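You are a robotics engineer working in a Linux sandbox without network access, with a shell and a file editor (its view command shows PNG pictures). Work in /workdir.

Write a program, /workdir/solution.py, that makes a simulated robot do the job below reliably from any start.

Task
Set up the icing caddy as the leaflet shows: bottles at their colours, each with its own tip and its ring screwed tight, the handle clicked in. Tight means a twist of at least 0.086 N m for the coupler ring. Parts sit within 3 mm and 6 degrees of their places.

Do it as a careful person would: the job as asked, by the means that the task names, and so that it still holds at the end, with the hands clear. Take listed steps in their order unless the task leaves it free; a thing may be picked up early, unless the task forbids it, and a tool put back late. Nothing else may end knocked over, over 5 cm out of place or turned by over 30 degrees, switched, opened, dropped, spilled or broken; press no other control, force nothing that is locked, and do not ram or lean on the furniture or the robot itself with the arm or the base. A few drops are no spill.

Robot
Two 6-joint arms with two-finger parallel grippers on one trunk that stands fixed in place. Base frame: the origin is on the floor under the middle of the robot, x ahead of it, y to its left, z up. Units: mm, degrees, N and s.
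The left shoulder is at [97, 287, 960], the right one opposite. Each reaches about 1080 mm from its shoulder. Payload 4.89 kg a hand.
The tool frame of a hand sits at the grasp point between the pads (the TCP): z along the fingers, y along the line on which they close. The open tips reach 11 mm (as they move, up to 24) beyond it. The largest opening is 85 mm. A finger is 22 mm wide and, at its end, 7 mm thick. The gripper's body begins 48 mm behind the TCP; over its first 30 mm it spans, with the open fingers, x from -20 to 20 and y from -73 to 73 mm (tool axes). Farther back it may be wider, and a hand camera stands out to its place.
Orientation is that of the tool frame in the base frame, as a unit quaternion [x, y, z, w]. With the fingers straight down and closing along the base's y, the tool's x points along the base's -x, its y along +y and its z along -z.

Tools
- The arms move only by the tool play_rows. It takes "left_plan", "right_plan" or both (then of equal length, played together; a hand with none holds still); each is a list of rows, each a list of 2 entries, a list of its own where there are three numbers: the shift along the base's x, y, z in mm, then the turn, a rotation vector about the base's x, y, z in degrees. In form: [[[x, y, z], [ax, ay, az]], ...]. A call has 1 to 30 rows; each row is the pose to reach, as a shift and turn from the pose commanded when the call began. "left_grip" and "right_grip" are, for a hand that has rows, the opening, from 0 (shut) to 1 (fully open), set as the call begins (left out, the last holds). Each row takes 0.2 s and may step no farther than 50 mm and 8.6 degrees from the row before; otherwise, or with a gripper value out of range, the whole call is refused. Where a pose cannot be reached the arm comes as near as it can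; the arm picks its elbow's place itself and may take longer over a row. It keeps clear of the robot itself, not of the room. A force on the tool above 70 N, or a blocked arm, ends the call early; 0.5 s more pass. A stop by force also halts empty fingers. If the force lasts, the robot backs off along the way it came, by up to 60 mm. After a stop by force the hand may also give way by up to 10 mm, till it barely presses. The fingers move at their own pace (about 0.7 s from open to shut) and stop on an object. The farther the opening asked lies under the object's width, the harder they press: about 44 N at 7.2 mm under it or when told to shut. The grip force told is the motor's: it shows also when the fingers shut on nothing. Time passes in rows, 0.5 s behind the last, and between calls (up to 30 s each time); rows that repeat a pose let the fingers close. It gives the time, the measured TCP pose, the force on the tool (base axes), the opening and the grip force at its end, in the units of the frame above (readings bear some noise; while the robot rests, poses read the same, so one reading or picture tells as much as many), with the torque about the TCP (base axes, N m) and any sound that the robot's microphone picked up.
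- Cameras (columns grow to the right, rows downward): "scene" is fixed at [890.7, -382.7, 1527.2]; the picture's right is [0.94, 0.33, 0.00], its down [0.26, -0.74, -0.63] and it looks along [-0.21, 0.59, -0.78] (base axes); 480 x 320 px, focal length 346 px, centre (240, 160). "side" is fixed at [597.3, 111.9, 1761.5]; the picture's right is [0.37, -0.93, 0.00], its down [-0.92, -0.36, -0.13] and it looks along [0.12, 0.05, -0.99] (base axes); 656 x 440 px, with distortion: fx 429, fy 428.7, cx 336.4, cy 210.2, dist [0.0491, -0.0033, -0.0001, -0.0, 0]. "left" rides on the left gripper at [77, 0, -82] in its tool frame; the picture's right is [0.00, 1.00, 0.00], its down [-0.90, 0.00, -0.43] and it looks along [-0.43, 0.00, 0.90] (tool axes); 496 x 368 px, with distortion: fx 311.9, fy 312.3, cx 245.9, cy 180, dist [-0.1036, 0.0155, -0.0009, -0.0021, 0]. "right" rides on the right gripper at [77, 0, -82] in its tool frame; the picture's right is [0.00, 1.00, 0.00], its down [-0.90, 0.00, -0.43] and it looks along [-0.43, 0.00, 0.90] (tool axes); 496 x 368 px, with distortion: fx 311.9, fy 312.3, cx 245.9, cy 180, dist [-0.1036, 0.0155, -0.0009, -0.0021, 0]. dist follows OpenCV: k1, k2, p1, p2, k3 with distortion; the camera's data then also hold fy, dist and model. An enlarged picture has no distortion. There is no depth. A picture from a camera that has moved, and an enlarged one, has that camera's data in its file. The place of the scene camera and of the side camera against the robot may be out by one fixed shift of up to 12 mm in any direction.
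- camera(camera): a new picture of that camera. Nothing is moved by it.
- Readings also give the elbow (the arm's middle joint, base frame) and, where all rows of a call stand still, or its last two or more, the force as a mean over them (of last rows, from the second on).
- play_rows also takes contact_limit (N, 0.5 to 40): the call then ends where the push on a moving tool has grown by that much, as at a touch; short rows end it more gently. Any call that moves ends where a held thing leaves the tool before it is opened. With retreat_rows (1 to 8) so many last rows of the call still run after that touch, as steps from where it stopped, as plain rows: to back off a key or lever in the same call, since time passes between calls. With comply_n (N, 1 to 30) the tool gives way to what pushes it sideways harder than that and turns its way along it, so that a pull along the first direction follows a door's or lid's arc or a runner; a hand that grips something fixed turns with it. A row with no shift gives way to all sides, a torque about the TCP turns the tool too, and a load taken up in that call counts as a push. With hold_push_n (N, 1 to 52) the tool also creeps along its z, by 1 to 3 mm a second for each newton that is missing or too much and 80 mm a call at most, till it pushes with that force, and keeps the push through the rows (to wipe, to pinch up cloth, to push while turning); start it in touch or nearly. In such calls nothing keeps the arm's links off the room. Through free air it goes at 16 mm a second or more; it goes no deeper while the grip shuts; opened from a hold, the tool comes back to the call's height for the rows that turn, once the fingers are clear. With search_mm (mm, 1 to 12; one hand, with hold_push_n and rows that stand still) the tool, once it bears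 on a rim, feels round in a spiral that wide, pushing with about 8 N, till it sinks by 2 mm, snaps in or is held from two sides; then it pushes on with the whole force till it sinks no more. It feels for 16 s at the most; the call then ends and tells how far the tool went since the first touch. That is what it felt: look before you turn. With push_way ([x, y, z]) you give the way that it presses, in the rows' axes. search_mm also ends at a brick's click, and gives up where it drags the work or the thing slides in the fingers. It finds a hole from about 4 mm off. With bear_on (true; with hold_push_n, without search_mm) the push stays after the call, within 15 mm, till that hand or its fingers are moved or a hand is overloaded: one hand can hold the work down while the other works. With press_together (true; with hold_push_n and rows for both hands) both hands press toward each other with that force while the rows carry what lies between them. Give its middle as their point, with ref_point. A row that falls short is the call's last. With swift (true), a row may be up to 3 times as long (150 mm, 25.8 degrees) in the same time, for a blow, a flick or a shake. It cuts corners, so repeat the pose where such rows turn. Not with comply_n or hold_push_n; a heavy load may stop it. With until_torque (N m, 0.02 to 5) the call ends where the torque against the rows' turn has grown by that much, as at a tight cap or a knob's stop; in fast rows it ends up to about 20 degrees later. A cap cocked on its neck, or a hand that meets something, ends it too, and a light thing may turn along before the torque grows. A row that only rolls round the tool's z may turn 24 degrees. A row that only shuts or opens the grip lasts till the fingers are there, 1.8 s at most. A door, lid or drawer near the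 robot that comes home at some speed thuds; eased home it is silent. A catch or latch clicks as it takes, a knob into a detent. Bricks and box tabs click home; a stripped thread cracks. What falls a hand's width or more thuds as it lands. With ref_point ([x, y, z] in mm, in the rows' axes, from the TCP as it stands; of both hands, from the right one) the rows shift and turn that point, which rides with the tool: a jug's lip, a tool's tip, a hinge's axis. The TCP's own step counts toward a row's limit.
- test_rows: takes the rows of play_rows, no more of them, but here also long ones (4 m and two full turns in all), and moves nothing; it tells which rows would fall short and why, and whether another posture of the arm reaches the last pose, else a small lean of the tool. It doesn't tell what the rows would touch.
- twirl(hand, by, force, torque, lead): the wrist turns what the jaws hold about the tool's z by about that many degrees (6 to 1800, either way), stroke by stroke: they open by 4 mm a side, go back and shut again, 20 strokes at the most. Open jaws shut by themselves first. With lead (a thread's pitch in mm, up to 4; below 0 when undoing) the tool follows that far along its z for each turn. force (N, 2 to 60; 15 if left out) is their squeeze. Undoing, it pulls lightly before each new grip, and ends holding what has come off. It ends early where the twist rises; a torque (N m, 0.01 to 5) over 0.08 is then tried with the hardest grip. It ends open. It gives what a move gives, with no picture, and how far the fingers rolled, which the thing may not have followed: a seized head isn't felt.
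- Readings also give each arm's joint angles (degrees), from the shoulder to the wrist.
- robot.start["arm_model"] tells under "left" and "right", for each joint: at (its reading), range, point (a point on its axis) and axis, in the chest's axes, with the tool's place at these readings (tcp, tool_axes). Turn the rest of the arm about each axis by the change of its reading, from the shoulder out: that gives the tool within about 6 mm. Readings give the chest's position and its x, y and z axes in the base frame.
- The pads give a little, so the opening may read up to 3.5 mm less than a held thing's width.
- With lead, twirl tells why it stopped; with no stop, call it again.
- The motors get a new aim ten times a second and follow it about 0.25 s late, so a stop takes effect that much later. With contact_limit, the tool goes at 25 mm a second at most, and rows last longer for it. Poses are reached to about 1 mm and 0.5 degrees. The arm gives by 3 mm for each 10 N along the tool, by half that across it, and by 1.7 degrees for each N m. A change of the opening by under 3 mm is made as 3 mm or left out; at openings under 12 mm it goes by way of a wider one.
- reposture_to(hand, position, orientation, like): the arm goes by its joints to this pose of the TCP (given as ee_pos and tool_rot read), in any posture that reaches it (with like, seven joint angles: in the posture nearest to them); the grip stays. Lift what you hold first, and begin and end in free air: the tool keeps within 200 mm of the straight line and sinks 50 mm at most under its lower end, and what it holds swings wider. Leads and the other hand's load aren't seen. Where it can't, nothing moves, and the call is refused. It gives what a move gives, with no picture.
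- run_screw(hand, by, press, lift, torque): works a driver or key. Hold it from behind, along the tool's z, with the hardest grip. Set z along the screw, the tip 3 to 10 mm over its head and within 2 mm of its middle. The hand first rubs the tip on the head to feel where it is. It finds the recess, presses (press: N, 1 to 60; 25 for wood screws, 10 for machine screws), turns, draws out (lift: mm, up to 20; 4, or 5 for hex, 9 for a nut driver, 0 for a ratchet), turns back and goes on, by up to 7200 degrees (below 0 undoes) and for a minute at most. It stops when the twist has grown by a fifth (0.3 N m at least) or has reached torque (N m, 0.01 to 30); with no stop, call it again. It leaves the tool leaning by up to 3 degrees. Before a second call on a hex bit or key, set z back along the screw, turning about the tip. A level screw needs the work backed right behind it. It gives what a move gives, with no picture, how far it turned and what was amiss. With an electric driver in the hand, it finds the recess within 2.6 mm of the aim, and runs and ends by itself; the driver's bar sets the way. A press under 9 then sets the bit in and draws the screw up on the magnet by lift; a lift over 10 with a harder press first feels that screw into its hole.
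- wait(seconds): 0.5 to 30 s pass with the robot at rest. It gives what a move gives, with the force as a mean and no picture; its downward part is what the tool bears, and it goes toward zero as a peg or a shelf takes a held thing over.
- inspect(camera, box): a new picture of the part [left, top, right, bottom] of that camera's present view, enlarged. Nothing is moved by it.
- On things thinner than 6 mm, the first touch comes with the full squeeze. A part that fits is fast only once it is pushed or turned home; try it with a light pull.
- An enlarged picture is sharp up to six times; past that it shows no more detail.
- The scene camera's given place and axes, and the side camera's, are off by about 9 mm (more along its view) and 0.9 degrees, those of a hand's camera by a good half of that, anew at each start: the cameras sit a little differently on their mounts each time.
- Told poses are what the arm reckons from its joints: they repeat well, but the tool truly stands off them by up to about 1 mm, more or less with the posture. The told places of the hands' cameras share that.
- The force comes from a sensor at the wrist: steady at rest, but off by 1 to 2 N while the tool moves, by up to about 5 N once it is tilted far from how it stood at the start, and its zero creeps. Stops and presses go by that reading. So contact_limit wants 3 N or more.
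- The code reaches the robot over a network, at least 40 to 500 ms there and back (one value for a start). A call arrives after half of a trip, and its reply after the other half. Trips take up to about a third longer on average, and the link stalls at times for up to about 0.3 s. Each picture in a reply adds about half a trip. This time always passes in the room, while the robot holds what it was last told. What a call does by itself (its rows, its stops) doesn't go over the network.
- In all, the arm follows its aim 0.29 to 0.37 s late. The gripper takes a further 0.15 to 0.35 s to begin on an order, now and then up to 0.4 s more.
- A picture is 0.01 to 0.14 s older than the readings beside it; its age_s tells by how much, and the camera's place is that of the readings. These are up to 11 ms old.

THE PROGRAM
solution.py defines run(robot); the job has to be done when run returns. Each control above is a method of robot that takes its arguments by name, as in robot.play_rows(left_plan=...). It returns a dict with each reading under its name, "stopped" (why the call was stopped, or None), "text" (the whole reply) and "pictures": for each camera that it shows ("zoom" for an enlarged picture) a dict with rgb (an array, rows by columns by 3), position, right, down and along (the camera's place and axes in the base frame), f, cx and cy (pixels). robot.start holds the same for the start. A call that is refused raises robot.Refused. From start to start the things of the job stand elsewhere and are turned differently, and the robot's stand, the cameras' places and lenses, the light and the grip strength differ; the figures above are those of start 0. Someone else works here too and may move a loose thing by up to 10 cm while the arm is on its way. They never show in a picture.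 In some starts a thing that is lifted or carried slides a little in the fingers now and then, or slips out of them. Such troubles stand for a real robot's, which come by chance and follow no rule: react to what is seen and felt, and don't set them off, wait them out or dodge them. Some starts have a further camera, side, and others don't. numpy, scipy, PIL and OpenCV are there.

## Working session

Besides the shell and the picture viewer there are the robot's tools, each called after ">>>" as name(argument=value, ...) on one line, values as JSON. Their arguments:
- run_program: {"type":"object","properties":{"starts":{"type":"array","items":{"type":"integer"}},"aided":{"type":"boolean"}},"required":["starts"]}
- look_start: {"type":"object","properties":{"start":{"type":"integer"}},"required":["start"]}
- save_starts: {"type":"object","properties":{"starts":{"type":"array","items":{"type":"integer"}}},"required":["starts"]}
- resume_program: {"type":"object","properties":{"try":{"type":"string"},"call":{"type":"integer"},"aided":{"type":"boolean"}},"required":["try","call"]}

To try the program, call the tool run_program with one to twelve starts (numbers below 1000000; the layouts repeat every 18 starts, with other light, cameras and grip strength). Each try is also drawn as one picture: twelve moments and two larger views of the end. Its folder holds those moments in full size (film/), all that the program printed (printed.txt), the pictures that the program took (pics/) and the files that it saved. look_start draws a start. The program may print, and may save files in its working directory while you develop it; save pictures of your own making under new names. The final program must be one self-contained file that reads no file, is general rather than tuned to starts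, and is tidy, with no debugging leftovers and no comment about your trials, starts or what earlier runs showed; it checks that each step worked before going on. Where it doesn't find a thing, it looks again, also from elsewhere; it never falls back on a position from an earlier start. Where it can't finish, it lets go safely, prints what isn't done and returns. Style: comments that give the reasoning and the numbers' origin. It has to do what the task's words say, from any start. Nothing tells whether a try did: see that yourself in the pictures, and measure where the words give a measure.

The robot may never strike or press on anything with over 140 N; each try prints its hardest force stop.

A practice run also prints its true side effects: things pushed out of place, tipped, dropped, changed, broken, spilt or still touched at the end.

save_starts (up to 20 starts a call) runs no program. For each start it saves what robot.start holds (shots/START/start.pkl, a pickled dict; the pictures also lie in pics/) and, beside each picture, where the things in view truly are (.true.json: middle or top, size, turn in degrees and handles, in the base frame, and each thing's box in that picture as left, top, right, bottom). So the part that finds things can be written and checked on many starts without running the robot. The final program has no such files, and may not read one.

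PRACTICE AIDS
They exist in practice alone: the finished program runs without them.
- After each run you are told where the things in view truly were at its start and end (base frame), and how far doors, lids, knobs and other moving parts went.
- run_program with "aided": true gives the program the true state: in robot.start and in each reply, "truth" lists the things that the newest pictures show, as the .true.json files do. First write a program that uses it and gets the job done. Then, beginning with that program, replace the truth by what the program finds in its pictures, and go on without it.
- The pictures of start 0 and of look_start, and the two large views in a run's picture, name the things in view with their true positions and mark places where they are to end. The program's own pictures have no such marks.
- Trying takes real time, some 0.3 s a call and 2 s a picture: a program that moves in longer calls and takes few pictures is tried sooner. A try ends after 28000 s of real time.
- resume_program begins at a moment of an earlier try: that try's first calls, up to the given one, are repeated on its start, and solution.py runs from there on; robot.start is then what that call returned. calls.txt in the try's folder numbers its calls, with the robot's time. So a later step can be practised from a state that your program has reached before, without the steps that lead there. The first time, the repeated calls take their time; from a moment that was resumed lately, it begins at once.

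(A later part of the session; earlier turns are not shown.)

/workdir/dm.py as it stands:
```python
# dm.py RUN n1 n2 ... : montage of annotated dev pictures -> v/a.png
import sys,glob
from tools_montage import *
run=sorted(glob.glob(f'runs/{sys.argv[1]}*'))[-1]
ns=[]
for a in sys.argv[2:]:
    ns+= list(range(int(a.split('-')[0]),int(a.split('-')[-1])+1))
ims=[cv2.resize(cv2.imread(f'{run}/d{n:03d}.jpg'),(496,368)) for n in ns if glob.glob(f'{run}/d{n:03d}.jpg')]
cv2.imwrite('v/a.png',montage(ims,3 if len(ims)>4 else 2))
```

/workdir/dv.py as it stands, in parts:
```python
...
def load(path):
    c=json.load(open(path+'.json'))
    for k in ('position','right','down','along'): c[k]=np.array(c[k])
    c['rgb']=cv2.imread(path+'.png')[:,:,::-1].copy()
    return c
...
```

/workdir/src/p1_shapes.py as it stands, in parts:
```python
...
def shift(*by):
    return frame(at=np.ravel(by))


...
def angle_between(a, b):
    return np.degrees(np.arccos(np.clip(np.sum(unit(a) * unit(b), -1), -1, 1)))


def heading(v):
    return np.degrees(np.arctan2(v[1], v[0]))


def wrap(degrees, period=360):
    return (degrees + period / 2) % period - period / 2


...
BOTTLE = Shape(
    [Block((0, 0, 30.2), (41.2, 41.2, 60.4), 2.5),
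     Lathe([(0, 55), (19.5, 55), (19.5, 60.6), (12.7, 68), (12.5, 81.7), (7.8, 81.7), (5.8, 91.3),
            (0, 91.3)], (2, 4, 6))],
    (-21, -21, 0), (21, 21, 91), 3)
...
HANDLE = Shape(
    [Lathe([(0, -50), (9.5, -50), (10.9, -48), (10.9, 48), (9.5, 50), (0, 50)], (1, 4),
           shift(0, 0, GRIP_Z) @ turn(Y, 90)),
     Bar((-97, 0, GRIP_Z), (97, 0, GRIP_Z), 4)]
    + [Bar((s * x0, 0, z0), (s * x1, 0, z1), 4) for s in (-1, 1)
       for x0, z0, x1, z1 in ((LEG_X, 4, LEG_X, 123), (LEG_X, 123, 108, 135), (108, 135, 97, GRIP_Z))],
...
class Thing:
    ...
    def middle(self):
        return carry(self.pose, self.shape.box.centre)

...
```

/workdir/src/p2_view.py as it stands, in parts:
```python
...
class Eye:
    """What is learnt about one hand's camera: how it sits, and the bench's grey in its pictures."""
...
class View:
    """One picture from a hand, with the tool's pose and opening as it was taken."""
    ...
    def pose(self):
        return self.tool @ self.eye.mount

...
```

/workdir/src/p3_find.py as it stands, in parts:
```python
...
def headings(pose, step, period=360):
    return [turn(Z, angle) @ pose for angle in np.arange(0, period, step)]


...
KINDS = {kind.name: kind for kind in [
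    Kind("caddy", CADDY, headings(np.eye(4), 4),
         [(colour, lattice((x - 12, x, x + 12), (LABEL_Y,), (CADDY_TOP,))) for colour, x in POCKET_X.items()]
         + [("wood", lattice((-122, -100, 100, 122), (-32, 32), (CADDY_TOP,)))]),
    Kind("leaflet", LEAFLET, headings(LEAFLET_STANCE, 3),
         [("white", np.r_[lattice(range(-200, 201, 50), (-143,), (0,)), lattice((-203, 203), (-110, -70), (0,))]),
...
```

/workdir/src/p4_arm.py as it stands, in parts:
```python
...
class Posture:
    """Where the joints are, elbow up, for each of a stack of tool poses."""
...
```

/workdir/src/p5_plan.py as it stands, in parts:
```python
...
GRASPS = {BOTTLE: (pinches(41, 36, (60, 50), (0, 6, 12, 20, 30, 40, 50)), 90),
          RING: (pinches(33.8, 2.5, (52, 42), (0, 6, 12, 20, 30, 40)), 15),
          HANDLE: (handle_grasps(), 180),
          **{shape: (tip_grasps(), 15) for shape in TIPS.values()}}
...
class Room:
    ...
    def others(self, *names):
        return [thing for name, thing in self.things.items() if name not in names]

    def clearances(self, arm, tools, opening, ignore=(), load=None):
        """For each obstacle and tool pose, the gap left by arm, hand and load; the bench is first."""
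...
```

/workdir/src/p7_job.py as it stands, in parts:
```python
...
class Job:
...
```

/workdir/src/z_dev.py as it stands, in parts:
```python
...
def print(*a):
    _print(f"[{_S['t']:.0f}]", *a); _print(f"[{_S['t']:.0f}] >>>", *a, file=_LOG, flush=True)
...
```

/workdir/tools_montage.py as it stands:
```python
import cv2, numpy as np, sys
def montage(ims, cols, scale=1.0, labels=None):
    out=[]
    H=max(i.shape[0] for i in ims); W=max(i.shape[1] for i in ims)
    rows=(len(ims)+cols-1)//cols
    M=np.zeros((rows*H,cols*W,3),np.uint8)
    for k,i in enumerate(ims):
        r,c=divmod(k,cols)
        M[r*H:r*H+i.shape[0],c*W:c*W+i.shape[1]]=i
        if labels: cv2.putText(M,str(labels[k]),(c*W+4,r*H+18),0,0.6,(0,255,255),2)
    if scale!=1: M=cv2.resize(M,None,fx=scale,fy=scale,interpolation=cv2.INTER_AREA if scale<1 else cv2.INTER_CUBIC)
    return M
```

```bash
cd /workdir && cat >> dev.py <<'EOF'
SHAPE_OF=lambda n: HANDLE if n=='handle' else KINDS[n].shape
class FakeRobot:
    def __init__(s,k=0): s.start=pickle.load(open(f'/workdir/shots/{k%18}/start.pkl','rb'))
class NoClutter:
    name='clutter'
    def distance(s,p,e=None): return np.full(p.shape[:-1],99.)
def loadrun(run):
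    run=sorted(glob.glob(f'/workdir/runs/{run}*'))[-1]; d=pickle.load(open(run+'/dev.pkl','rb')); eyes={}
    for side,(m,g) in d['eyes'].items():
        e=eyes[side]=Eye(); e.mount,e.grey,e.calibrated=m,g,True
    V=[]
    for v in d['views']:
        v['pic']['rgb']=cv2.imdecode(v['pic']['rgb'],1); w=View(v['pic'],v['tool'],v['opening'],eyes[v['side']])
        w.t=v['t']; w.things={n:Thing(n,SHAPE_OF(n),p) for n,p in v['things'].items()}; w.truth=v.get('truth')
        w.load=v['load'] and Thing(v['load'][0],SHAPE_OF(v['load'][0]),v['load'][1]); V.append(w)
    job=Job(FakeRobot(int(run.split('start')[1]))); job.left.eye,job.right.eye=eyes['left'],eyes['right']
    b=job.bench; b.level=d['level']; b.things=dict(V[-1].things); b.clutter=NoClutter()
    b.wall=b.things['rest'].middle[1]+95 if 'rest' in b.things else 600
    return V,job
EOF
cat > t_plan.py <<'EOF'
from dev import *
for run,name in (('017_start0','black tip'),('017_start2','gold tip'),('017_start4','blue bottle')):
    V,job=loadrun(run); b=job.bench; t=b.things[name]
    print(run,name,t.middle,'axis',t.pose[:3,2],'shoulder',job.left.shoulder, {n:x.middle.round() for n,x in b.things.items() if n in('leaflet','rack','caddy','rest')})
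    G=GRASPS[t.shape][0]; var=np.array(headings(np.eye(4),GRASPS[t.shape][1]))
    names=['bench','wall']+[x.name for x in b.others(name)]+['clutter']
    for g in G:
        if g.opening!=G[0].opening: continue
        tools=t.pose@var@g.pose; ok=abs(tools[:,2,1])<0.1; ok&=tools[:,2,2]<-0.3
        for tool in tools[ok]:
            out=[]
            for arm in (job.left,job.right):
                P=Posture(arm,np.array([tool,shift(0,0,65)@tool]))
                gaps=b.clearances(arm,np.array([shift(0,0,h)@tool for h in (0,15,38,65)]),g.opening,[name]).min(1)
                k=gaps.argmin()
                out.append(f"span {P.span.round()} spin {P.spin[0]:.0f} {names[k]} {gaps[k]:.0f}" if P.span.max()<900 else 'far')
            if out!=['far','far'] and (t.shape is not BOTTLE or P.span.max()<2000 and 'span' in out[0] and Posture(job.left,tool[None]).span[0]<840): print(f"  lean {angle_between(tool[:3,2],-Z):.0f} toward {heading(-tool[:3,2]):.0f} yaw {wrap(heading(tool[:3,0])-180):.0f}",' | '.join(out))
EOF
python t_plan.py
```

```text
017_start0 black tip [961.24  84.22 756.62] axis [0. 0. 1.] shoulder [ 60. 420. 960.] {'caddy': array([836., 200., 760.]), 'leaflet': array([1094.,  232.,  864.]), 'rest': array([863., 487., 757.]), 'rack': array([923.,  22., 751.])}
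  lean 70 toward -180 yaw 0 span [716. 700.] spin -6 bench -47 | span [802. 788.] spin 10 bench -47
  lean 70 toward -165 yaw 15 span [748. 733.] spin -14 bench -47 | span [776. 761.] spin 3 green ring -52
  lean 70 toward -150 yaw 30 span [787. 773.] spin -26 bench -47 | span [766. 751.] spin -4 bench -47
  lean 70 toward -135 yaw 45 span [822. 810.] spin -46 bench -47 | span [773. 758.] spin -11 bench -47
  lean 70 toward -120 yaw 60 span [854. 846.] spin -82 bench -47 | span [795. 781.] spin -21 bench -47
  lean 70 toward -105 yaw 75 far | span [822. 809.] spin -38 bench -47
  lean 70 toward -90 yaw 90 far | span [846. 837.] spin -69 bench -47
  lean 70 toward 75 yaw -105 span [885. 884.] spin 132 leaflet -52 | far
  lean 70 toward 90 yaw -90 span [803. 797.] spin 99 handle -50 | far
  lean 70 toward 105 yaw -75 span [763. 752.] spin 58 bench -47 | far
  lean 70 toward 120 yaw -60 span [740. 726.] spin 32 bench -47 | far
  lean 70 toward 135 yaw -45 span [715. 699.] spin 18 green bottle -53 | far
  lean 70 toward 150 yaw -30 span [699. 682.] spin 9 blue bottle -51 | span [877. 865.] spin 35 blue bottle -51
  lean 70 toward 165 yaw -15 span [699. 682.] spin 1 blue bottle -49 | span [839. 826.] spin 20 blue bottle -49
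  lean 62 toward -180 yaw 0 span [706. 694.] spin -8 caddy -37 | span [791. 780.] spin 14 caddy -37
  lean 62 toward -165 yaw 15 span [735. 723.] spin -19 bench -27 | span [768. 756.] spin 4 bench -27
  lean 62 toward -150 yaw 30 span [771. 760.] spin -33 bench -27 | span [758. 746.] spin -5 bench -27
  lean 62 toward -135 yaw 45 span [807. 798.] spin -53 bench -27 | span [764. 753.] spin -15 bench -27
  lean 62 toward -120 yaw 60 span [848. 843.] spin -82 bench -27 | span [783. 772.] spin -28 bench -27
  lean 62 toward -105 yaw 75 far | span [809. 800.] spin -46 bench -27
  lean 62 toward -90 yaw 90 far | span [842. 836.] spin -72 bench -27
  lean 62 toward -75 yaw 105 far | span [897. 894.] spin -104 bench -27
  lean 62 toward 75 yaw -105 span [871. 871.] spin 122 leaflet -32 | far
  lean 62 toward 90 yaw -90 span [801. 797.] spin 94 handle -40 | far
  lean 62 toward 105 yaw -75 span [755. 747.] spin 63 handle -31 | far
  lean 62 toward 120 yaw -60 span [726. 716.] spin 39 silver tip -32 | far
  lean 62 toward 135 yaw -45 span [704. 691.] spin 23 gold tip -42 | span [898. 892.] spin 69 gold tip -42
  lean 62 toward 150 yaw -30 span [690. 677.] spin 11 blue bottle -40 | span [861. 852.] spin 43 blue bottle -40
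  lean 62 toward 165 yaw -15 span [690. 677.] spin 2 blue bottle -41 | span [825. 814.] spin 26 blue bottle -41
  lean 50 toward -180 yaw 0 span [706. 698.] spin -10 caddy -37 | span [789. 783.] spin 18 caddy -37
  lean 50 toward -165 yaw 15 span [730. 723.] spin -24 caddy -3 | span [770. 763.] spin 5 caddy -3
  lean 50 toward -150 yaw 30 span [762. 756.] spin -39 rack -3 | span [762. 755.] spin -7 rack -3
  lean 50 toward -135 yaw 45 span [798. 795.] spin -59 blue bottle -9 | span [766. 760.] spin -19 rack -4
  lean 50 toward -120 yaw 60 span [842. 841.] spin -82 rack -6 | span [783. 777.] spin -34 rack -6
  lean 50 toward -105 yaw 75 span [895. 896.] spin -104 rack -6 | span [809. 804.] spin -52 rack -6
  lean 50 toward -90 yaw 90 far | span [845. 843.] spin -74 rack -6
  lean 50 toward -75 yaw 105 far | span [894. 895.] spin -97 leaflet -10
  lean 50 toward 75 yaw -105 span [859. 861.] spin 112 leaflet -12 | far
  lean 50 toward 90 yaw -90 span [802. 801.] spin 90 rack -5 | far
  lean 50 toward 105 yaw -75 span [757. 754.] spin 67 silver tip -28 | far
  lean 50 toward 120 yaw -60 span [725. 720.] spin 46 caddy -18 | far
  lean 50 toward 135 yaw -45 span [703. 696.] spin 29 caddy -37 | span [893. 891.] spin 71 caddy -37
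  lean 50 toward 150 yaw -30 span [692. 684.] spin 15 caddy -37 | span [853. 848.] spin 50 caddy -37
  lean 50 toward 165 yaw -15 span [692. 685.] spin 2 caddy -37 | span [818. 812.] spin 33 caddy -37
  lean 40 toward -180 yaw 0 span [718. 715.] spin -12 caddy -13 | span [800. 797.] spin 20 caddy -13
  lean 40 toward -165 yaw 15 span [738. 736.] spin -26 caddy -1 | span [784. 781.] spin 6 caddy -1
  lean 40 toward -150 yaw 30 span [766. 764.] spin -43 rack -3 | span [777. 774.] spin -8 rack -3
  lean 40 toward -135 yaw 45 span [800. 800.] spin -61 rack -5 | span [782. 779.] spin -22 rack -5
  lean 40 toward -120 yaw 60 span [840. 841.] spin -80 rack -6 | span [796. 794.] spin -38 rack -6
  lean 40 toward -105 yaw 75 span [884. 887.] spin -100 rack -6 | span [820. 819.] spin -55 rack -6
  lean 40 toward -90 yaw 90 far | span [853. 854.] spin -74 rack -6
  lean 40 toward -75 yaw 105 far | span [896. 898.] spin -94 rack -3
  lean 40 toward 75 yaw -105 span [853. 857.] spin 107 leaflet -4 | far
  lean 40 toward 90 yaw -90 span [806. 808.] spin 87 rack -5 | far
  lean 40 toward 105 yaw -75 span [767. 767.] spin 68 rack -6 | far
  lean 40 toward 120 yaw -60 span [737. 736.] spin 49 caddy -8 | far
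  lean 40 toward 135 yaw -45 span [717. 714.] spin 32 green bottle -23 | span [893. 894.] spin 72 green bottle -23
  lean 40 toward 150 yaw -30 span [707. 703.] spin 17 blue bottle -26 | span [856. 855.] spin 53 blue bottle -26
  lean 40 toward 165 yaw -15 span [707. 704.] spin 2 blue bottle -35 | span [825. 823.] spin 36 blue bottle -35
  lean 30 toward -180 yaw 0 span [741. 741.] spin -13 blue bottle 1 | span [821. 821.] spin 22 blue bottle 1
  lean 30 toward -165 yaw 15 span [757. 758.] spin -28 rack 2 | span [808. 808.] spin 7 rack 2
  lean 30 toward -150 yaw 30 span [780. 781.] spin -44 rack -3 | span [803. 803.] spin -8 rack -3
  lean 30 toward -135 yaw 45 span [808. 810.] spin -61 rack -6 | span [807. 807.] spin -23 rack -6
  lean 30 toward -120 yaw 60 span [840. 843.] spin -79 rack -6 | span [819. 820.] spin -39 rack -6
  lean 30 toward -105 yaw 75 span [875. 879.] spin -96 rack -6 | span [839. 841.] spin -56 rack -6
  lean 30 toward -90 yaw 90 far | span [866. 869.] spin -73 rack -6
  lean 30 toward 60 yaw -120 span [887. 893.] spin 118 leaflet -13 | far
  lean 30 toward 75 yaw -105 span [850. 855.] spin 102 rack -1 | far
  lean 30 toward 90 yaw -90 span [814. 818.] spin 85 rack -5 | far
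  lean 30 toward 105 yaw -75 span [783. 786.] spin 67 rack -6 | far
  lean 30 toward 120 yaw -60 span [758. 760.] spin 50 rack -6 | far
  lean 30 toward 135 yaw -45 span [741. 742.] spin 34 green bottle -14 | span [897. 900.] spin 72 green bottle -14
  lean 30 toward 150 yaw -30 span [733. 733.] spin 18 blue bottle -24 | span [867. 868.] spin 54 blue bottle -24
  lean 30 toward 165 yaw -15 span [733. 733.] spin 3 blue bottle -28 | span [841. 842.] spin 38 blue bottle -28
  lean 20 toward -180 yaw 0 span [772. 775.] spin -13 blue bottle 1 | span [850. 853.] spin 23 blue bottle 1
  lean 20 toward -165 yaw 15 span [784. 787.] spin -29 rack 3 | span [841. 844.] spin 7 rack 3
  lean 20 toward -150 yaw 30 span [800. 803.] spin -45 rack -2 | span [838. 841.] spin -8 rack -2
  lean 20 toward -135 yaw 45 span [820. 824.] spin -61 rack -6 | span [841. 844.] spin -24 rack -6
  lean 20 toward -120 yaw 60 span [842. 847.] spin -77 rack -6 | span [850. 853.] spin -40 rack -6
  lean 20 toward -105 yaw 75 span [866. 872.] spin -93 rack -6 | span [864. 868.] spin -56 rack -6
  lean 20 toward -90 yaw 90 span [890. 896.] spin -109 rack -6 | span [883. 888.] spin -72 rack -6
  lean 20 toward 60 yaw -120 span [874. 880.] spin 114 rack -2 | far
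  lean 20 toward 75 yaw -105 span [849. 855.] spin 99 rack -3 | far
  lean 20 toward 90 yaw -90 span [825. 830.] spin 83 rack -5 | far
  lean 20 toward 105 yaw -75 span [803. 808.] spin 66 rack -6 | far
  lean 20 toward 120 yaw -60 span [786. 790.] spin 50 rack -6 | far
  lean 20 toward 135 yaw -45 span [774. 777.] spin 34 rack -6 | far
  lean 20 toward 150 yaw -30 span [767. 770.] spin 18 blue bottle -14 | span [882. 886.] spin 54 blue bottle -14
  lean 20 toward 165 yaw -15 span [767. 770.] spin 3 blue bottle -18 | span [864. 867.] spin 38 blue bottle -18
  lean 12 toward -180 yaw 0 span [803. 807.] spin -13 blue bottle 2 | span [878. 882.] spin 23 blue bottle 2
  lean 12 toward -165 yaw 15 span [810. 814.] spin -29 rack 3 | span [872. 877.] spin 7 rack 3
  lean 12 toward -150 yaw 30 span [819. 824.] spin -44 rack -2 | span [871. 875.] spin -9 rack -2
  lean 12 toward -135 yaw 45 span [832. 837.] spin -60 rack -6 | span [873. 877.] spin -24 rack -6
  lean 12 toward -120 yaw 60 span [846. 851.] spin -75 rack -6 | span [878. 883.] spin -40 rack -6
  lean 12 toward -105 yaw 75 span [860. 866.] spin -91 rack -6 | span [887. 892.] spin -55 rack -6
  lean 12 toward -90 yaw 90 span [875. 881.] spin -106 rack -6 | far
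  lean 12 toward -75 yaw 105 span [888. 895.] spin -121 rack -4 | far
  lean 12 toward 30 yaw -150 span [892. 899.] spin 140 leaflet -17 | far
  lean 12 toward 45 yaw -135 span [880. 886.] spin 126 leaflet -2 | far
  lean 12 toward 60 yaw -120 span [865. 871.] spin 111 rack -2 | far
  lean 12 toward 75 yaw -105 span [850. 856.] spin 96 rack -4 | far
  lean 12 toward 90 yaw -90 span [835. 841.] spin 81 rack -5 | far
  lean 12 toward 105 yaw -75 span [822. 828.] spin 65 rack -6 | far
  lean 12 toward 120 yaw -60 span [812. 817.] spin 50 rack -6 | far
  lean 12 toward 135 yaw -45 span [804. 809.] spin 34 rack -6 | far
  lean 12 toward 150 yaw -30 span [800. 804.] spin 18 rack -4 | far
  lean 12 toward 165 yaw -15 span [799. 804.] spin 3 blue bottle -1 | span [887. 891.] spin 38 blue bottle -1
  lean 6 toward -180 yaw 0 span [828. 833.] spin -13 bench 4 | far
  lean 6 toward -165 yaw 15 span [831. 837.] spin -28 rack 3 | far
  lean 6 toward -150 yaw 30 span [836. 842.] spin -43 rack -2 | far
  lean 6 toward -135 yaw 45 span [842. 848.] spin -59 rack -6 | far
  lean 6 toward -120 yaw 60 span [849. 855.] spin -74 rack -6 | far
  lean 6 toward -105 yaw 75 span [857. 863.] spin -89 rack -6 | far
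  lean 6 toward -90 yaw 90 span [864. 870.] spin -104 rack -6 | far
  lean 6 toward -75 yaw 105 span [871. 877.] spin -119 rack -5 | far
  lean 6 toward -60 yaw 120 span [876. 883.] spin -134 rack -4 | far
  lean 6 toward -45 yaw 135 span [880. 887.] spin -148 rack -4 | far
  lean 6 toward -30 yaw 150 span [883. 889.] spin -163 rack -4 | far
  lean 6 toward -15 yaw 165 span [883. 890.] spin -178 leaflet -11 | far
  lean 6 toward 0 yaw -180 span [881. 888.] spin 168 leaflet -14 | far
  lean 6 toward 15 yaw -165 span [878. 884.] spin 153 leaflet -11 | far
  lean 6 toward 30 yaw -150 span [873. 879.] spin 139 leaflet -3 | far
  lean 6 toward 45 yaw -135 span [866. 873.] spin 124 rack -4 | far
  lean 6 toward 60 yaw -120 span [859. 865.] spin 109 rack -4 | far
  lean 6 toward 75 yaw -105 span [852. 858.] spin 94 rack -5 | far
  lean 6 toward 90 yaw -90 span [844. 850.] spin 79 rack -5 | far
  lean 6 toward 105 yaw -75 span [838. 844.] spin 64 rack -6 | far
  lean 6 toward 120 yaw -60 span [832. 838.] spin 49 rack -6 | far
  lean 6 toward 135 yaw -45 span [828. 834.] spin 33 rack -6 | far
  lean 6 toward 150 yaw -30 span [826. 832.] spin 18 rack -4 | far
  lean 6 toward 165 yaw -15 span [826. 831.] spin 3 rack 0 | far
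  lean 0 toward -180 yaw 0 span [854. 860.] spin -12 bench 4 | far
  lean 0 toward -165 yaw 15 span [854. 860.] spin -27 rack 3 | far
  lean 0 toward -150 yaw 30 span [854. 860.] spin -42 rack -1 | far
  lean 0 toward -135 yaw 45 span [854. 860.] spin -57 rack -6 | far
  lean 0 toward -120 yaw 60 span [854. 860.] spin -72 rack -6 | far
  lean 0 toward -105 yaw 75 span [854. 860.] spin -87 rack -6 | far
  lean 0 toward -90 yaw 90 span [854. 860.] spin -102 rack -6 | far
  lean 0 toward -75 yaw 105 span [854. 860.] spin -117 rack -6 | far
  lean 0 toward -60 yaw 120 span [854. 860.] spin -132 rack -6 | far
  lean 0 toward -45 yaw 135 span [854. 860.] spin -147 rack -6 | far
  lean 0 toward -30 yaw 150 span [854. 860.] spin -162 rack -4 | far
  lean 0 toward -15 yaw 165 span [854. 860.] spin -177 rack 0 | far
  lean 0 toward 0 yaw -180 span [854. 860.] spin 168 leaflet 1 | far
  lean 0 toward 15 yaw -165 span [854. 860.] spin 153 leaflet 3 | far
  lean 0 toward 30 yaw -150 span [854. 860.] spin 138 rack -1 | far
  lean 0 toward 45 yaw -135 span [854. 860.] spin 123 rack -6 | far
  lean 0 toward 60 yaw -120 span [854. 860.] spin 108 rack -6 | far
  lean 0 toward 75 yaw -105 span [854. 860.] spin 93 rack -6 | far
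  lean 0 toward 90 yaw -90 span [854. 860.] spin 78 rack -6 | far
  lean 0 toward 105 yaw -75 span [854. 860.] spin 63 rack -6 | far
  lean 0 toward 120 yaw -60 span [854. 860.] spin 48 rack -6 | far
  lean 0 toward 135 yaw -45 span [854. 860.] spin 33 rack -6 | far
  lean 0 toward 150 yaw -30 span [854. 860.] spin 18 rack -4 | far
  lean 0 toward 165 yaw -15 span [854. 860.] spin 3 rack 0 | far
  lean 6 toward 0 yaw 0 span [881. 888.] spin -12 bench 4 | far
  lean 6 toward 15 yaw 15 span [878. 884.] spin -27 rack 4 | far
  lean 6 toward 30 yaw 30 span [873. 879.] spin -41 rack -0 | far
  lean 6 toward 45 yaw 45 span [866. 873.] spin -56 rack -4 | far
  lean 6 toward 60 yaw 60 span [859. 865.] spin -71 rack -4 | far
  lean 6 toward 75 yaw 75 span [852. 858.] spin -86 rack -5 | far
  lean 6 toward 90 yaw 90 span [844. 850.] spin -101 rack -5 | far
  lean 6 toward 105 yaw 105 span [838. 844.] spin -116 rack -6 | far
  lean 6 toward 120 yaw 120 span [832. 838.] spin -131 rack -6 | far
  lean 6 toward 135 yaw 135 span [828. 834.] spin -147 rack -6 | far
  lean 6 toward 150 yaw 150 span [826. 832.] spin -162 rack -4 | far
  lean 6 toward 165 yaw 165 span [826. 831.] spin -177 rack 0 | far
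  lean 6 toward -180 yaw -180 span [828. 833.] spin 167 bench 4 | far
  lean 6 toward -165 yaw -165 span [831. 837.] spin 152 rack 3 | far
  lean 6 toward -150 yaw -150 span [836. 842.] spin 137 rack -2 | far
  lean 6 toward -135 yaw -135 span [842. 848.] spin 121 rack -6 | far
  lean 6 toward -120 yaw -120 span [849. 855.] spin 106 rack -6 | far
  lean 6 toward -105 yaw -105 span [857. 863.] spin 91 rack -6 | far
  lean 6 toward -90 yaw -90 span [864. 870.] spin 76 rack -6 | far
  lean 6 toward -75 yaw -75 span [871. 877.] spin 61 rack -5 | far
  lean 6 toward -60 yaw -60 span [876. 883.] spin 46 rack -4 | far
  lean 6 toward -45 yaw -45 span [880. 887.] spin 32 rack -4 | far
  lean 6 toward -30 yaw -30 span [883. 889.] spin 17 rack -4 | far
  lean 6 toward -15 yaw -15 span [883. 890.] spin 2 rack 1 | far
  lean 12 toward 30 yaw 30 span [892. 899.] spin -40 rack 0 | far
  lean 12 toward 45 yaw 45 span [880. 886.] spin -54 rack -2 | far
  lean 12 toward 60 yaw 60 span [865. 871.] spin -69 rack -2 | far
  lean 12 toward 75 yaw 75 span [850. 856.] spin -84 rack -4 | far
  lean 12 toward 90 yaw 90 span [835. 841.] spin -99 rack -5 | far
  lean 12 toward 105 yaw 105 span [822. 828.] spin -115 rack -6 | far
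  lean 12 toward 120 yaw 120 span [812. 817.] spin -130 rack -6 | far
  lean 12 toward 135 yaw 135 span [804. 809.] spin -146 rack -6 | far
  lean 12 toward 150 yaw 150 span [800. 804.] spin -162 rack -4 | far
  lean 12 toward 165 yaw 165 span [799. 804.] spin -177 rack 0 | span [887. 891.] spin -142 rack 0
  lean 12 toward -180 yaw -180 span [803. 807.] spin 167 bench 4 | span [878. 882.] spin -157 bench 4
  lean 12 toward -165 yaw -165 span [810. 814.] spin 151 rack 3 | span [872. 877.] spin -173 rack 3
  lean 12 toward -150 yaw -150 span [819. 824.] spin 136 rack -2 | span [871. 875.] spin 171 rack -2
  lean 12 toward -135 yaw -135 span [832. 837.] spin 120 rack -6 | span [873. 877.] spin 156 rack -6
  lean 12 toward -120 yaw -120 span [846. 851.] spin 105 rack -6 | span [878. 883.] spin 140 rack -6
  lean 12 toward -105 yaw -105 span [860. 866.] spin 89 rack -6 | span [887. 892.] spin 125 rack -6
  lean 12 toward -90 yaw -90 span [875. 881.] spin 74 rack -6 | far
  lean 12 toward -75 yaw -75 span [888. 895.] spin 59 rack -4 | far
  lean 20 toward 60 yaw 60 span [874. 880.] spin -66 rack -2 | far
  lean 20 toward 75 yaw 75 span [849. 855.] spin -81 rack -3 | far
  lean 20 toward 90 yaw 90 span [825. 830.] spin -97 rack -5 | far
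  lean 20 toward 105 yaw 105 span [803. 808.] spin -114 rack -6 | far
  lean 20 toward 120 yaw 120 span [786. 790.] spin -130 rack -6 | far
  lean 20 toward 135 yaw 135 span [774. 777.] spin -146 rack -6 | far
  lean 20 toward 150 yaw 150 span [767. 770.] spin -162 rack -4 | span [882. 886.] spin -126 rack -4
  lean 20 toward 165 yaw 165 span [767. 770.] spin -177 rack -0 | span [864. 867.] spin -142 rack -0
  lean 20 toward -180 yaw -180 span [772. 775.] spin 167 bench 4 | span [850. 853.] spin -157 bench 4
  lean 20 toward -165 yaw -165 span [784. 787.] spin 151 rack 3 | span [841. 844.] spin -173 rack 3
  lean 20 toward -150 yaw -150 span [800. 803.] spin 135 rack -2 | span [838. 841.] spin 172 rack -2
  lean 20 toward -135 yaw -135 span [820. 824.] spin 119 rack -6 | span [841. 844.] spin 156 rack -6
  lean 20 toward -120 yaw -120 span [842. 847.] spin 103 rack -6 | span [850. 853.] spin 140 rack -6
  lean 20 toward -105 yaw -105 span [866. 872.] spin 87 rack -6 | span [864. 868.] spin 124 rack -6
  lean 20 toward -90 yaw -90 span [890. 896.] spin 71 rack -6 | span [883. 888.] spin 108 rack -6
  lean 30 toward 60 yaw 60 span [887. 893.] spin -62 leaflet -2 | far
  lean 30 toward 75 yaw 75 span [850. 855.] spin -78 rack -1 | far
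  lean 30 toward 90 yaw 90 span [814. 818.] spin -95 rack -5 | far
  lean 30 toward 105 yaw 105 span [783. 786.] spin -113 rack -6 | far
  lean 30 toward 120 yaw 120 span [758. 760.] spin -130 rack -6 | far
  lean 30 toward 135 yaw 135 span [741. 742.] spin -146 rack -6 | span [897. 900.] spin -108 rack -6
  lean 30 toward 150 yaw 150 span [733. 733.] spin -162 rack -4 | span [867. 868.] spin -126 rack -4
  lean 30 toward 165 yaw 165 span [733. 733.] spin -177 rack -0 | span [841. 842.] spin -142 rack -0
  lean 30 toward -180 yaw -180 span [741. 741.] spin 167 rack 4 | span [821. 821.] spin -158 rack 4
  lean 30 toward -165 yaw -165 span [757. 758.] spin 152 rack 2 | span [808. 808.] spin -173 rack 2
  lean 30 toward -150 yaw -150 span [780. 781.] spin 136 rack -3 | span [803. 803.] spin 172 rack -3
  lean 30 toward -135 yaw -135 span [808. 810.] spin 119 rack -6 | span [807. 807.] spin 157 rack -6
  lean 30 toward -120 yaw -120 span [840. 843.] spin 101 rack -6 | span [819. 820.] spin 141 rack -6
  lean 30 toward -105 yaw -105 span [875. 879.] spin 84 rack -6 | span [839. 841.] spin 124 rack -6
  lean 30 toward -90 yaw -90 far | span [866. 869.] spin 107 rack -6
  lean 40 toward 75 yaw 75 span [853. 857.] spin -73 leaflet -4 | far
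  lean 40 toward 90 yaw 90 span [806. 808.] spin -93 rack -5 | far
  lean 40 toward 105 yaw 105 span [767. 767.] spin -112 rack -6 | far
  lean 40 toward 120 yaw 120 span [737. 736.] spin -131 rack -6 | far
  lean 40 toward 135 yaw 135 span [717. 714.] spin -148 rack -6 | span [893. 894.] spin -108 rack -6
  lean 40 toward 150 yaw 150 span [707. 703.] spin -163 blue bottle -14 | span [856. 855.] spin -127 blue bottle -14
  lean 40 toward 165 yaw 165 span [707. 704.] spin -178 blue bottle -13 | span [825. 823.] spin -144 blue bottle -13
  lean 40 toward -180 yaw -180 span [718. 715.] spin 168 blue bottle -10 | span [800. 797.] spin -160 blue bottle -10
  lean 40 toward -165 yaw -165 span [738. 736.] spin 154 rack 2 | span [784. 781.] spin -174 rack 2
  lean 40 toward -150 yaw -150 span [766. 764.] spin 137 rack -3 | span [777. 774.] spin 172 rack -3
  lean 40 toward -135 yaw -135 span [800. 800.] spin 119 rack -5 | span [782. 779.] spin 158 rack -5
  lean 40 toward -120 yaw -120 span [840. 841.] spin 100 rack -6 | span [796. 794.] spin 142 rack -6
  lean 40 toward -105 yaw -105 span [884. 887.] spin 80 rack -6 | span [820. 819.] spin 125 rack -6
  lean 40 toward -90 yaw -90 far | span [853. 854.] spin 106 rack -6
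  lean 40 toward -75 yaw -75 far | span [896. 898.] spin 86 rack -3
  lean 50 toward 75 yaw 75 span [859. 861.] spin -68 leaflet -12 | far
  lean 50 toward 90 yaw 90 span [802. 801.] spin -90 rack -5 | far
  lean 50 toward 105 yaw 105 span [757. 754.] spin -113 silver tip -28 | far
  lean 50 toward 120 yaw 120 span [725. 720.] spin -134 pink bottle -7 | far
  lean 50 toward 135 yaw 135 span [703. 696.] spin -151 gold tip -19 | span [893. 891.] spin -109 gold tip -19
  lean 50 toward 150 yaw 150 span [692. 684.] spin -165 blue bottle -24 | span [853. 848.] spin -130 blue bottle -24
  lean 50 toward 165 yaw 165 span [692. 685.] spin -178 blue bottle -27 | span [818. 812.] spin -147 blue bottle -27
  lean 50 toward -180 yaw -180 span [706. 698.] spin 170 blue bottle -17 | span [789. 783.] spin -162 blue bottle -17
  lean 50 toward -165 yaw -165 span [730. 723.] spin 156 blue bottle -2 | span [770. 763.] spin -175 blue bottle -2
  lean 50 toward -150 yaw -150 span [762. 756.] spin 141 rack -3 | span [762. 755.] spin 173 rack -3
  lean 50 toward -135 yaw -135 span [798. 795.] spin 121 blue bottle -9 | span [766. 760.] spin 161 rack -4
  lean 50 toward -120 yaw -120 span [842. 841.] spin 98 rack -6 | span [783. 777.] spin 146 rack -6
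  lean 50 toward -105 yaw -105 span [895. 896.] spin 76 rack -6 | span [809. 804.] spin 128 rack -6
  lean 50 toward -90 yaw -90 far | span [845. 843.] spin 106 rack -6
  lean 50 toward -75 yaw -75 far | span [894. 895.] spin 83 leaflet -10
  lean 62 toward 75 yaw 75 span [871. 871.] spin -58 leaflet -32 | far
  lean 62 toward 90 yaw 90 span [801. 797.] spin -86 handle -40 | far
  lean 62 toward 105 yaw 105 span [755. 747.] spin -117 handle -31 | far
  lean 62 toward 120 yaw 120 span [726. 716.] spin -141 silver tip -32 | far
  lean 62 toward 135 yaw 135 span [704. 691.] spin -157 gold tip -42 | span [898. 892.] spin -111 gold tip -42
  lean 62 toward 150 yaw 150 span [690. 677.] spin -169 blue bottle -40 | span [861. 852.] spin -137 blue bottle -40
  lean 62 toward 165 yaw 165 span [690. 677.] spin -178 blue bottle -41 | span [825. 814.] spin -154 blue bottle -41
  lean 62 toward -180 yaw -180 span [706. 694.] spin 172 caddy -25 | span [791. 780.] spin -166 caddy -25
  lean 62 toward -165 yaw -165 span [735. 723.] spin 161 pink ring -17 | span [768. 756.] spin -176 green ring -22
  lean 62 toward -150 yaw -150 span [771. 760.] spin 147 caddy -10 | span [758. 746.] spin 175 green ring -15
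  lean 62 toward -135 yaw -135 span [807. 798.] spin 127 blue bottle -13 | span [764. 753.] spin 165 blue ring -14
  lean 62 toward -120 yaw -120 span [848. 843.] spin 98 rack -6 | span [783. 772.] spin 152 rack -6
  lean 62 toward -105 yaw -105 far | span [809. 800.] spin 134 rack -6
  lean 62 toward -90 yaw -90 far | span [842. 836.] spin 108 rack -6
  lean 62 toward -75 yaw -75 far | span [897. 894.] spin 76 leaflet -18
  lean 70 toward 75 yaw 75 span [885. 884.] spin -48 leaflet -52 | far
  lean 70 toward 90 yaw 90 span [803. 797.] spin -81 handle -50 | far
  lean 70 toward 105 yaw 105 span [763. 752.] spin -122 caddy -41 | far
  lean 70 toward 120 yaw 120 span [740. 726.] spin -148 rest -41 | far
  lean 70 toward 135 yaw 135 span [715. 699.] spin -162 green bottle -53 | far
  lean 70 toward 150 yaw 150 span [699. 682.] spin -171 blue bottle -51 | span [877. 865.] spin -145 blue bottle -51
  lean 70 toward 165 yaw 165 span [699. 682.] spin -179 blue bottle -49 | span [839. 826.] spin -160 blue bottle -49
  lean 70 toward -180 yaw -180 span [716. 700.] spin 174 bench -44 | span [802. 788.] spin -170 bench -43
  lean 70 toward -165 yaw -165 span [748. 733.] spin 166 green ring -45 | span [776. 761.] spin -177 green ring -52
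  lean 70 toward -150 yaw -150 span [787. 773.] spin 154 green ring -44 | span [766. 751.] spin 176 bench -44
  lean 70 toward -135 yaw -135 span [822. 810.] spin 134 caddy -43 | span [773. 758.] spin 169 bench -43
  lean 70 toward -120 yaw -120 span [854. 846.] spin 98 rack -10 | span [795. 781.] spin 159 bench -38
  lean 70 toward -105 yaw -105 far | span [822. 809.] spin 142 bench -25
  lean 70 toward -90 yaw -90 far | span [846. 837.] spin 111 rack -7
017_start2 gold tip [981.13 -24.26 748.47] axis [ 0.69 -0.7  -0.16] shoulder [ 60.1 420.1 960.1] {'caddy': array([886., 300., 760.]), 'leaflet': array([1139.,  349.,  864.]), 'rest': array([867., 579., 757.]), 'rack': array([937.,  60., 751.])}
  lean 3 toward 135 yaw 135 far | span [889. 895.] spin -118 bench 3
  lean 3 toward 135 yaw -45 far | span [889. 895.] spin 62 bench 3
017_start4 blue bottle [1029.52  440.73  785.65] axis [0. 0. 1.] shoulder [ 60. 420. 960.] {'caddy': array([837., 250., 760.]), 'leaflet': array([1083.,  147.,  864.]), 'rest': array([809., 531., 757.]), 'rack': array([844.,  25., 751.])}
  lean 50 toward -115 yaw 65 span [799. 797.] spin -56 leaflet -25 | far
  lean 50 toward 155 yaw -25 span [711. 707.] spin 31 wall -73 | far
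  lean 40 toward -115 yaw 65 span [803. 805.] spin -58 leaflet -15 | far
  lean 40 toward 155 yaw -25 span [726. 727.] spin 34 wall -59 | far
  lean 30 toward -115 yaw 65 span [812. 817.] spin -59 leaflet -3 | far
  lean 30 toward 155 yaw -25 span [752. 755.] spin 36 wall -45 | far
  lean 20 toward -115 yaw 65 span [826. 833.] spin -59 leaflet 10 | far
  lean 20 toward 155 yaw -25 span [785. 791.] spin 36 wall -30 | far
  lean 12 toward 155 yaw -25 span [815. 822.] spin 36 wall -17 | far
  lean 6 toward 155 yaw -25 span [839. 847.] spin 35 wall -7 | far
  lean 6 toward 155 yaw 155 span [839. 847.] spin -145 wall -7 | far
  lean 12 toward 155 yaw 155 span [815. 822.] spin -144 wall -17 | far
  lean 20 toward 155 yaw 155 span [785. 791.] spin -144 wall -30 | far
  lean 20 toward -115 yaw -115 span [826. 833.] spin 121 leaflet 10 | far
  lean 30 toward 155 yaw 155 span [752. 755.] spin -144 wall -45 | far
  lean 30 toward -115 yaw -115 span [812. 817.] spin 121 leaflet -3 | far
  lean 40 toward 155 yaw 155 span [726. 727.] spin -146 wall -59 | far
  lean 40 toward -115 yaw -115 span [803. 805.] spin 122 leaflet -15 | far
  lean 50 toward 155 yaw 155 span [711. 707.] spin -149 wall -73 | far
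  lean 50 toward -115 yaw -115 span [799. 797.] spin 124 leaflet -25 | far
```

```bash
cd /workdir
grep -h "close" runs/017_start[0-4]/log.txt | awk '{print $3,$4,$(NF-4),$(NF-2),$NF}' | sort | uniq -c | sort -k2,2 -k5,5n | awk '{printf "%s x%s t%s e%s c%s; ", $2,$1,$4,$5,$6}' | cut -c1-2500; echo; grep "close black" runs/017_start0/log.txt | head -4;  python dm.py 017_start0 1 2 && cp v/a.png v/b.png && python dm.py 017_start6 5 6 && python -c "
import cv2,numpy as np
cv2.imwrite('v/a.png',np.vstack([cv2.imread('v/b.png'),cv2.imread('v/a.png')]))"
```

```text
black x1 t102 e0.41 c0.93; black x1 t102 e0.43 c0.95; black x1 t102 e0.44 c0.93; black x1 t102 e0.44 c0.95; black x1 t102 e0.44 c0.96; black x1 t102 e0.44 c0.99; black x1 t102 e0.45 c0.94; black x1 t102 e0.45 c0.97; black x1 t102 e0.46 c0.94; black x1 t102 e0.46 c0.97; black x2 t102 e0.47 c0.97; black x1 t102 e0.50 c0.90; black x1 t0 e0.52 c1.00; black x1 t102 e0.52 c0.96; black x1 t0 e0.53 c1.00; black x2 t0 e0.54 c1.00; black x1 t0 e0.55 c0.95; black x5 t0 e0.55 c1.00; black x2 t0 e0.56 c1.00; black x4 t0 e0.57 c1.00; black x2 t0 e0.58 c1.00; black x1 t0 e0.60 c0.98; black x1 t0 e0.60 c1.00; gold x1 t99 e0.40 c0.97; gold x1 t99 e0.44 c0.71; gold x1 t99 e0.44 c0.72; gold x1 t99 e0.44 c0.77; gold x1 t99 e0.44 c0.78; gold x1 t99 e0.44 c0.79; gold x2 t99 e0.44 c0.74; gold x2 t99 e0.44 c0.76; gold x1 t99 e0.45 c0.71; gold x1 t99 e0.45 c0.96; gold x4 t99 e0.45 c0.76; gold x1 t0 e0.47 c0.99; gold x4 t0 e0.47 c1.00; gold x1 t0 e0.48 c0.93; gold x1 t0 e0.48 c0.99; gold x4 t0 e0.49 c0.99; gold x7 t0 e0.49 c1.00; gold x3 t0 e0.50 c1.00; silver x1 t0 e0.31 c0.98; silver x1 t0 e0.40 c0.90; silver x1 t0 e0.42 c0.83; silver x1 t0 e0.42 c0.89; silver x1 t0 e0.44 c0.88; silver x1 t0 e0.45 c1.00; silver x1 t0 e0.46 c0.96; silver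 x1 t0 e0.46 c1.00; silver x3 t0 e0.46 c0.98; silver x1 t0 e0.47 c0.96; silver x1 t0 e0.47 c0.97; silver x1 t0 e0.47 c0.98; silver x1 t0 e0.47 c0.99; silver x1 t0 e0.48 c0.91; silver x1 t0 e0.48 c0.94; silver x1 t0 e0.48 c0.97; silver x1 t0 e0.48 c0.98; silver x1 t0 e0.48 c0.99; silver x1 t0 e0.49 c0.78; 

[57]   close black tip [970.8  82.8 747.2] tilt 102 edges 0.50 colour 0.90
[284]   close black tip [970.   82.8 747.2] tilt 102 edges 0.44 colour 0.96
[388]   close black tip [970.   82.8 747.4] tilt 102 edges 0.45 colour 0.94
[452]   close black tip [969.9  83.  747.3] tilt 102 edges 0.44 colour 0.95
```

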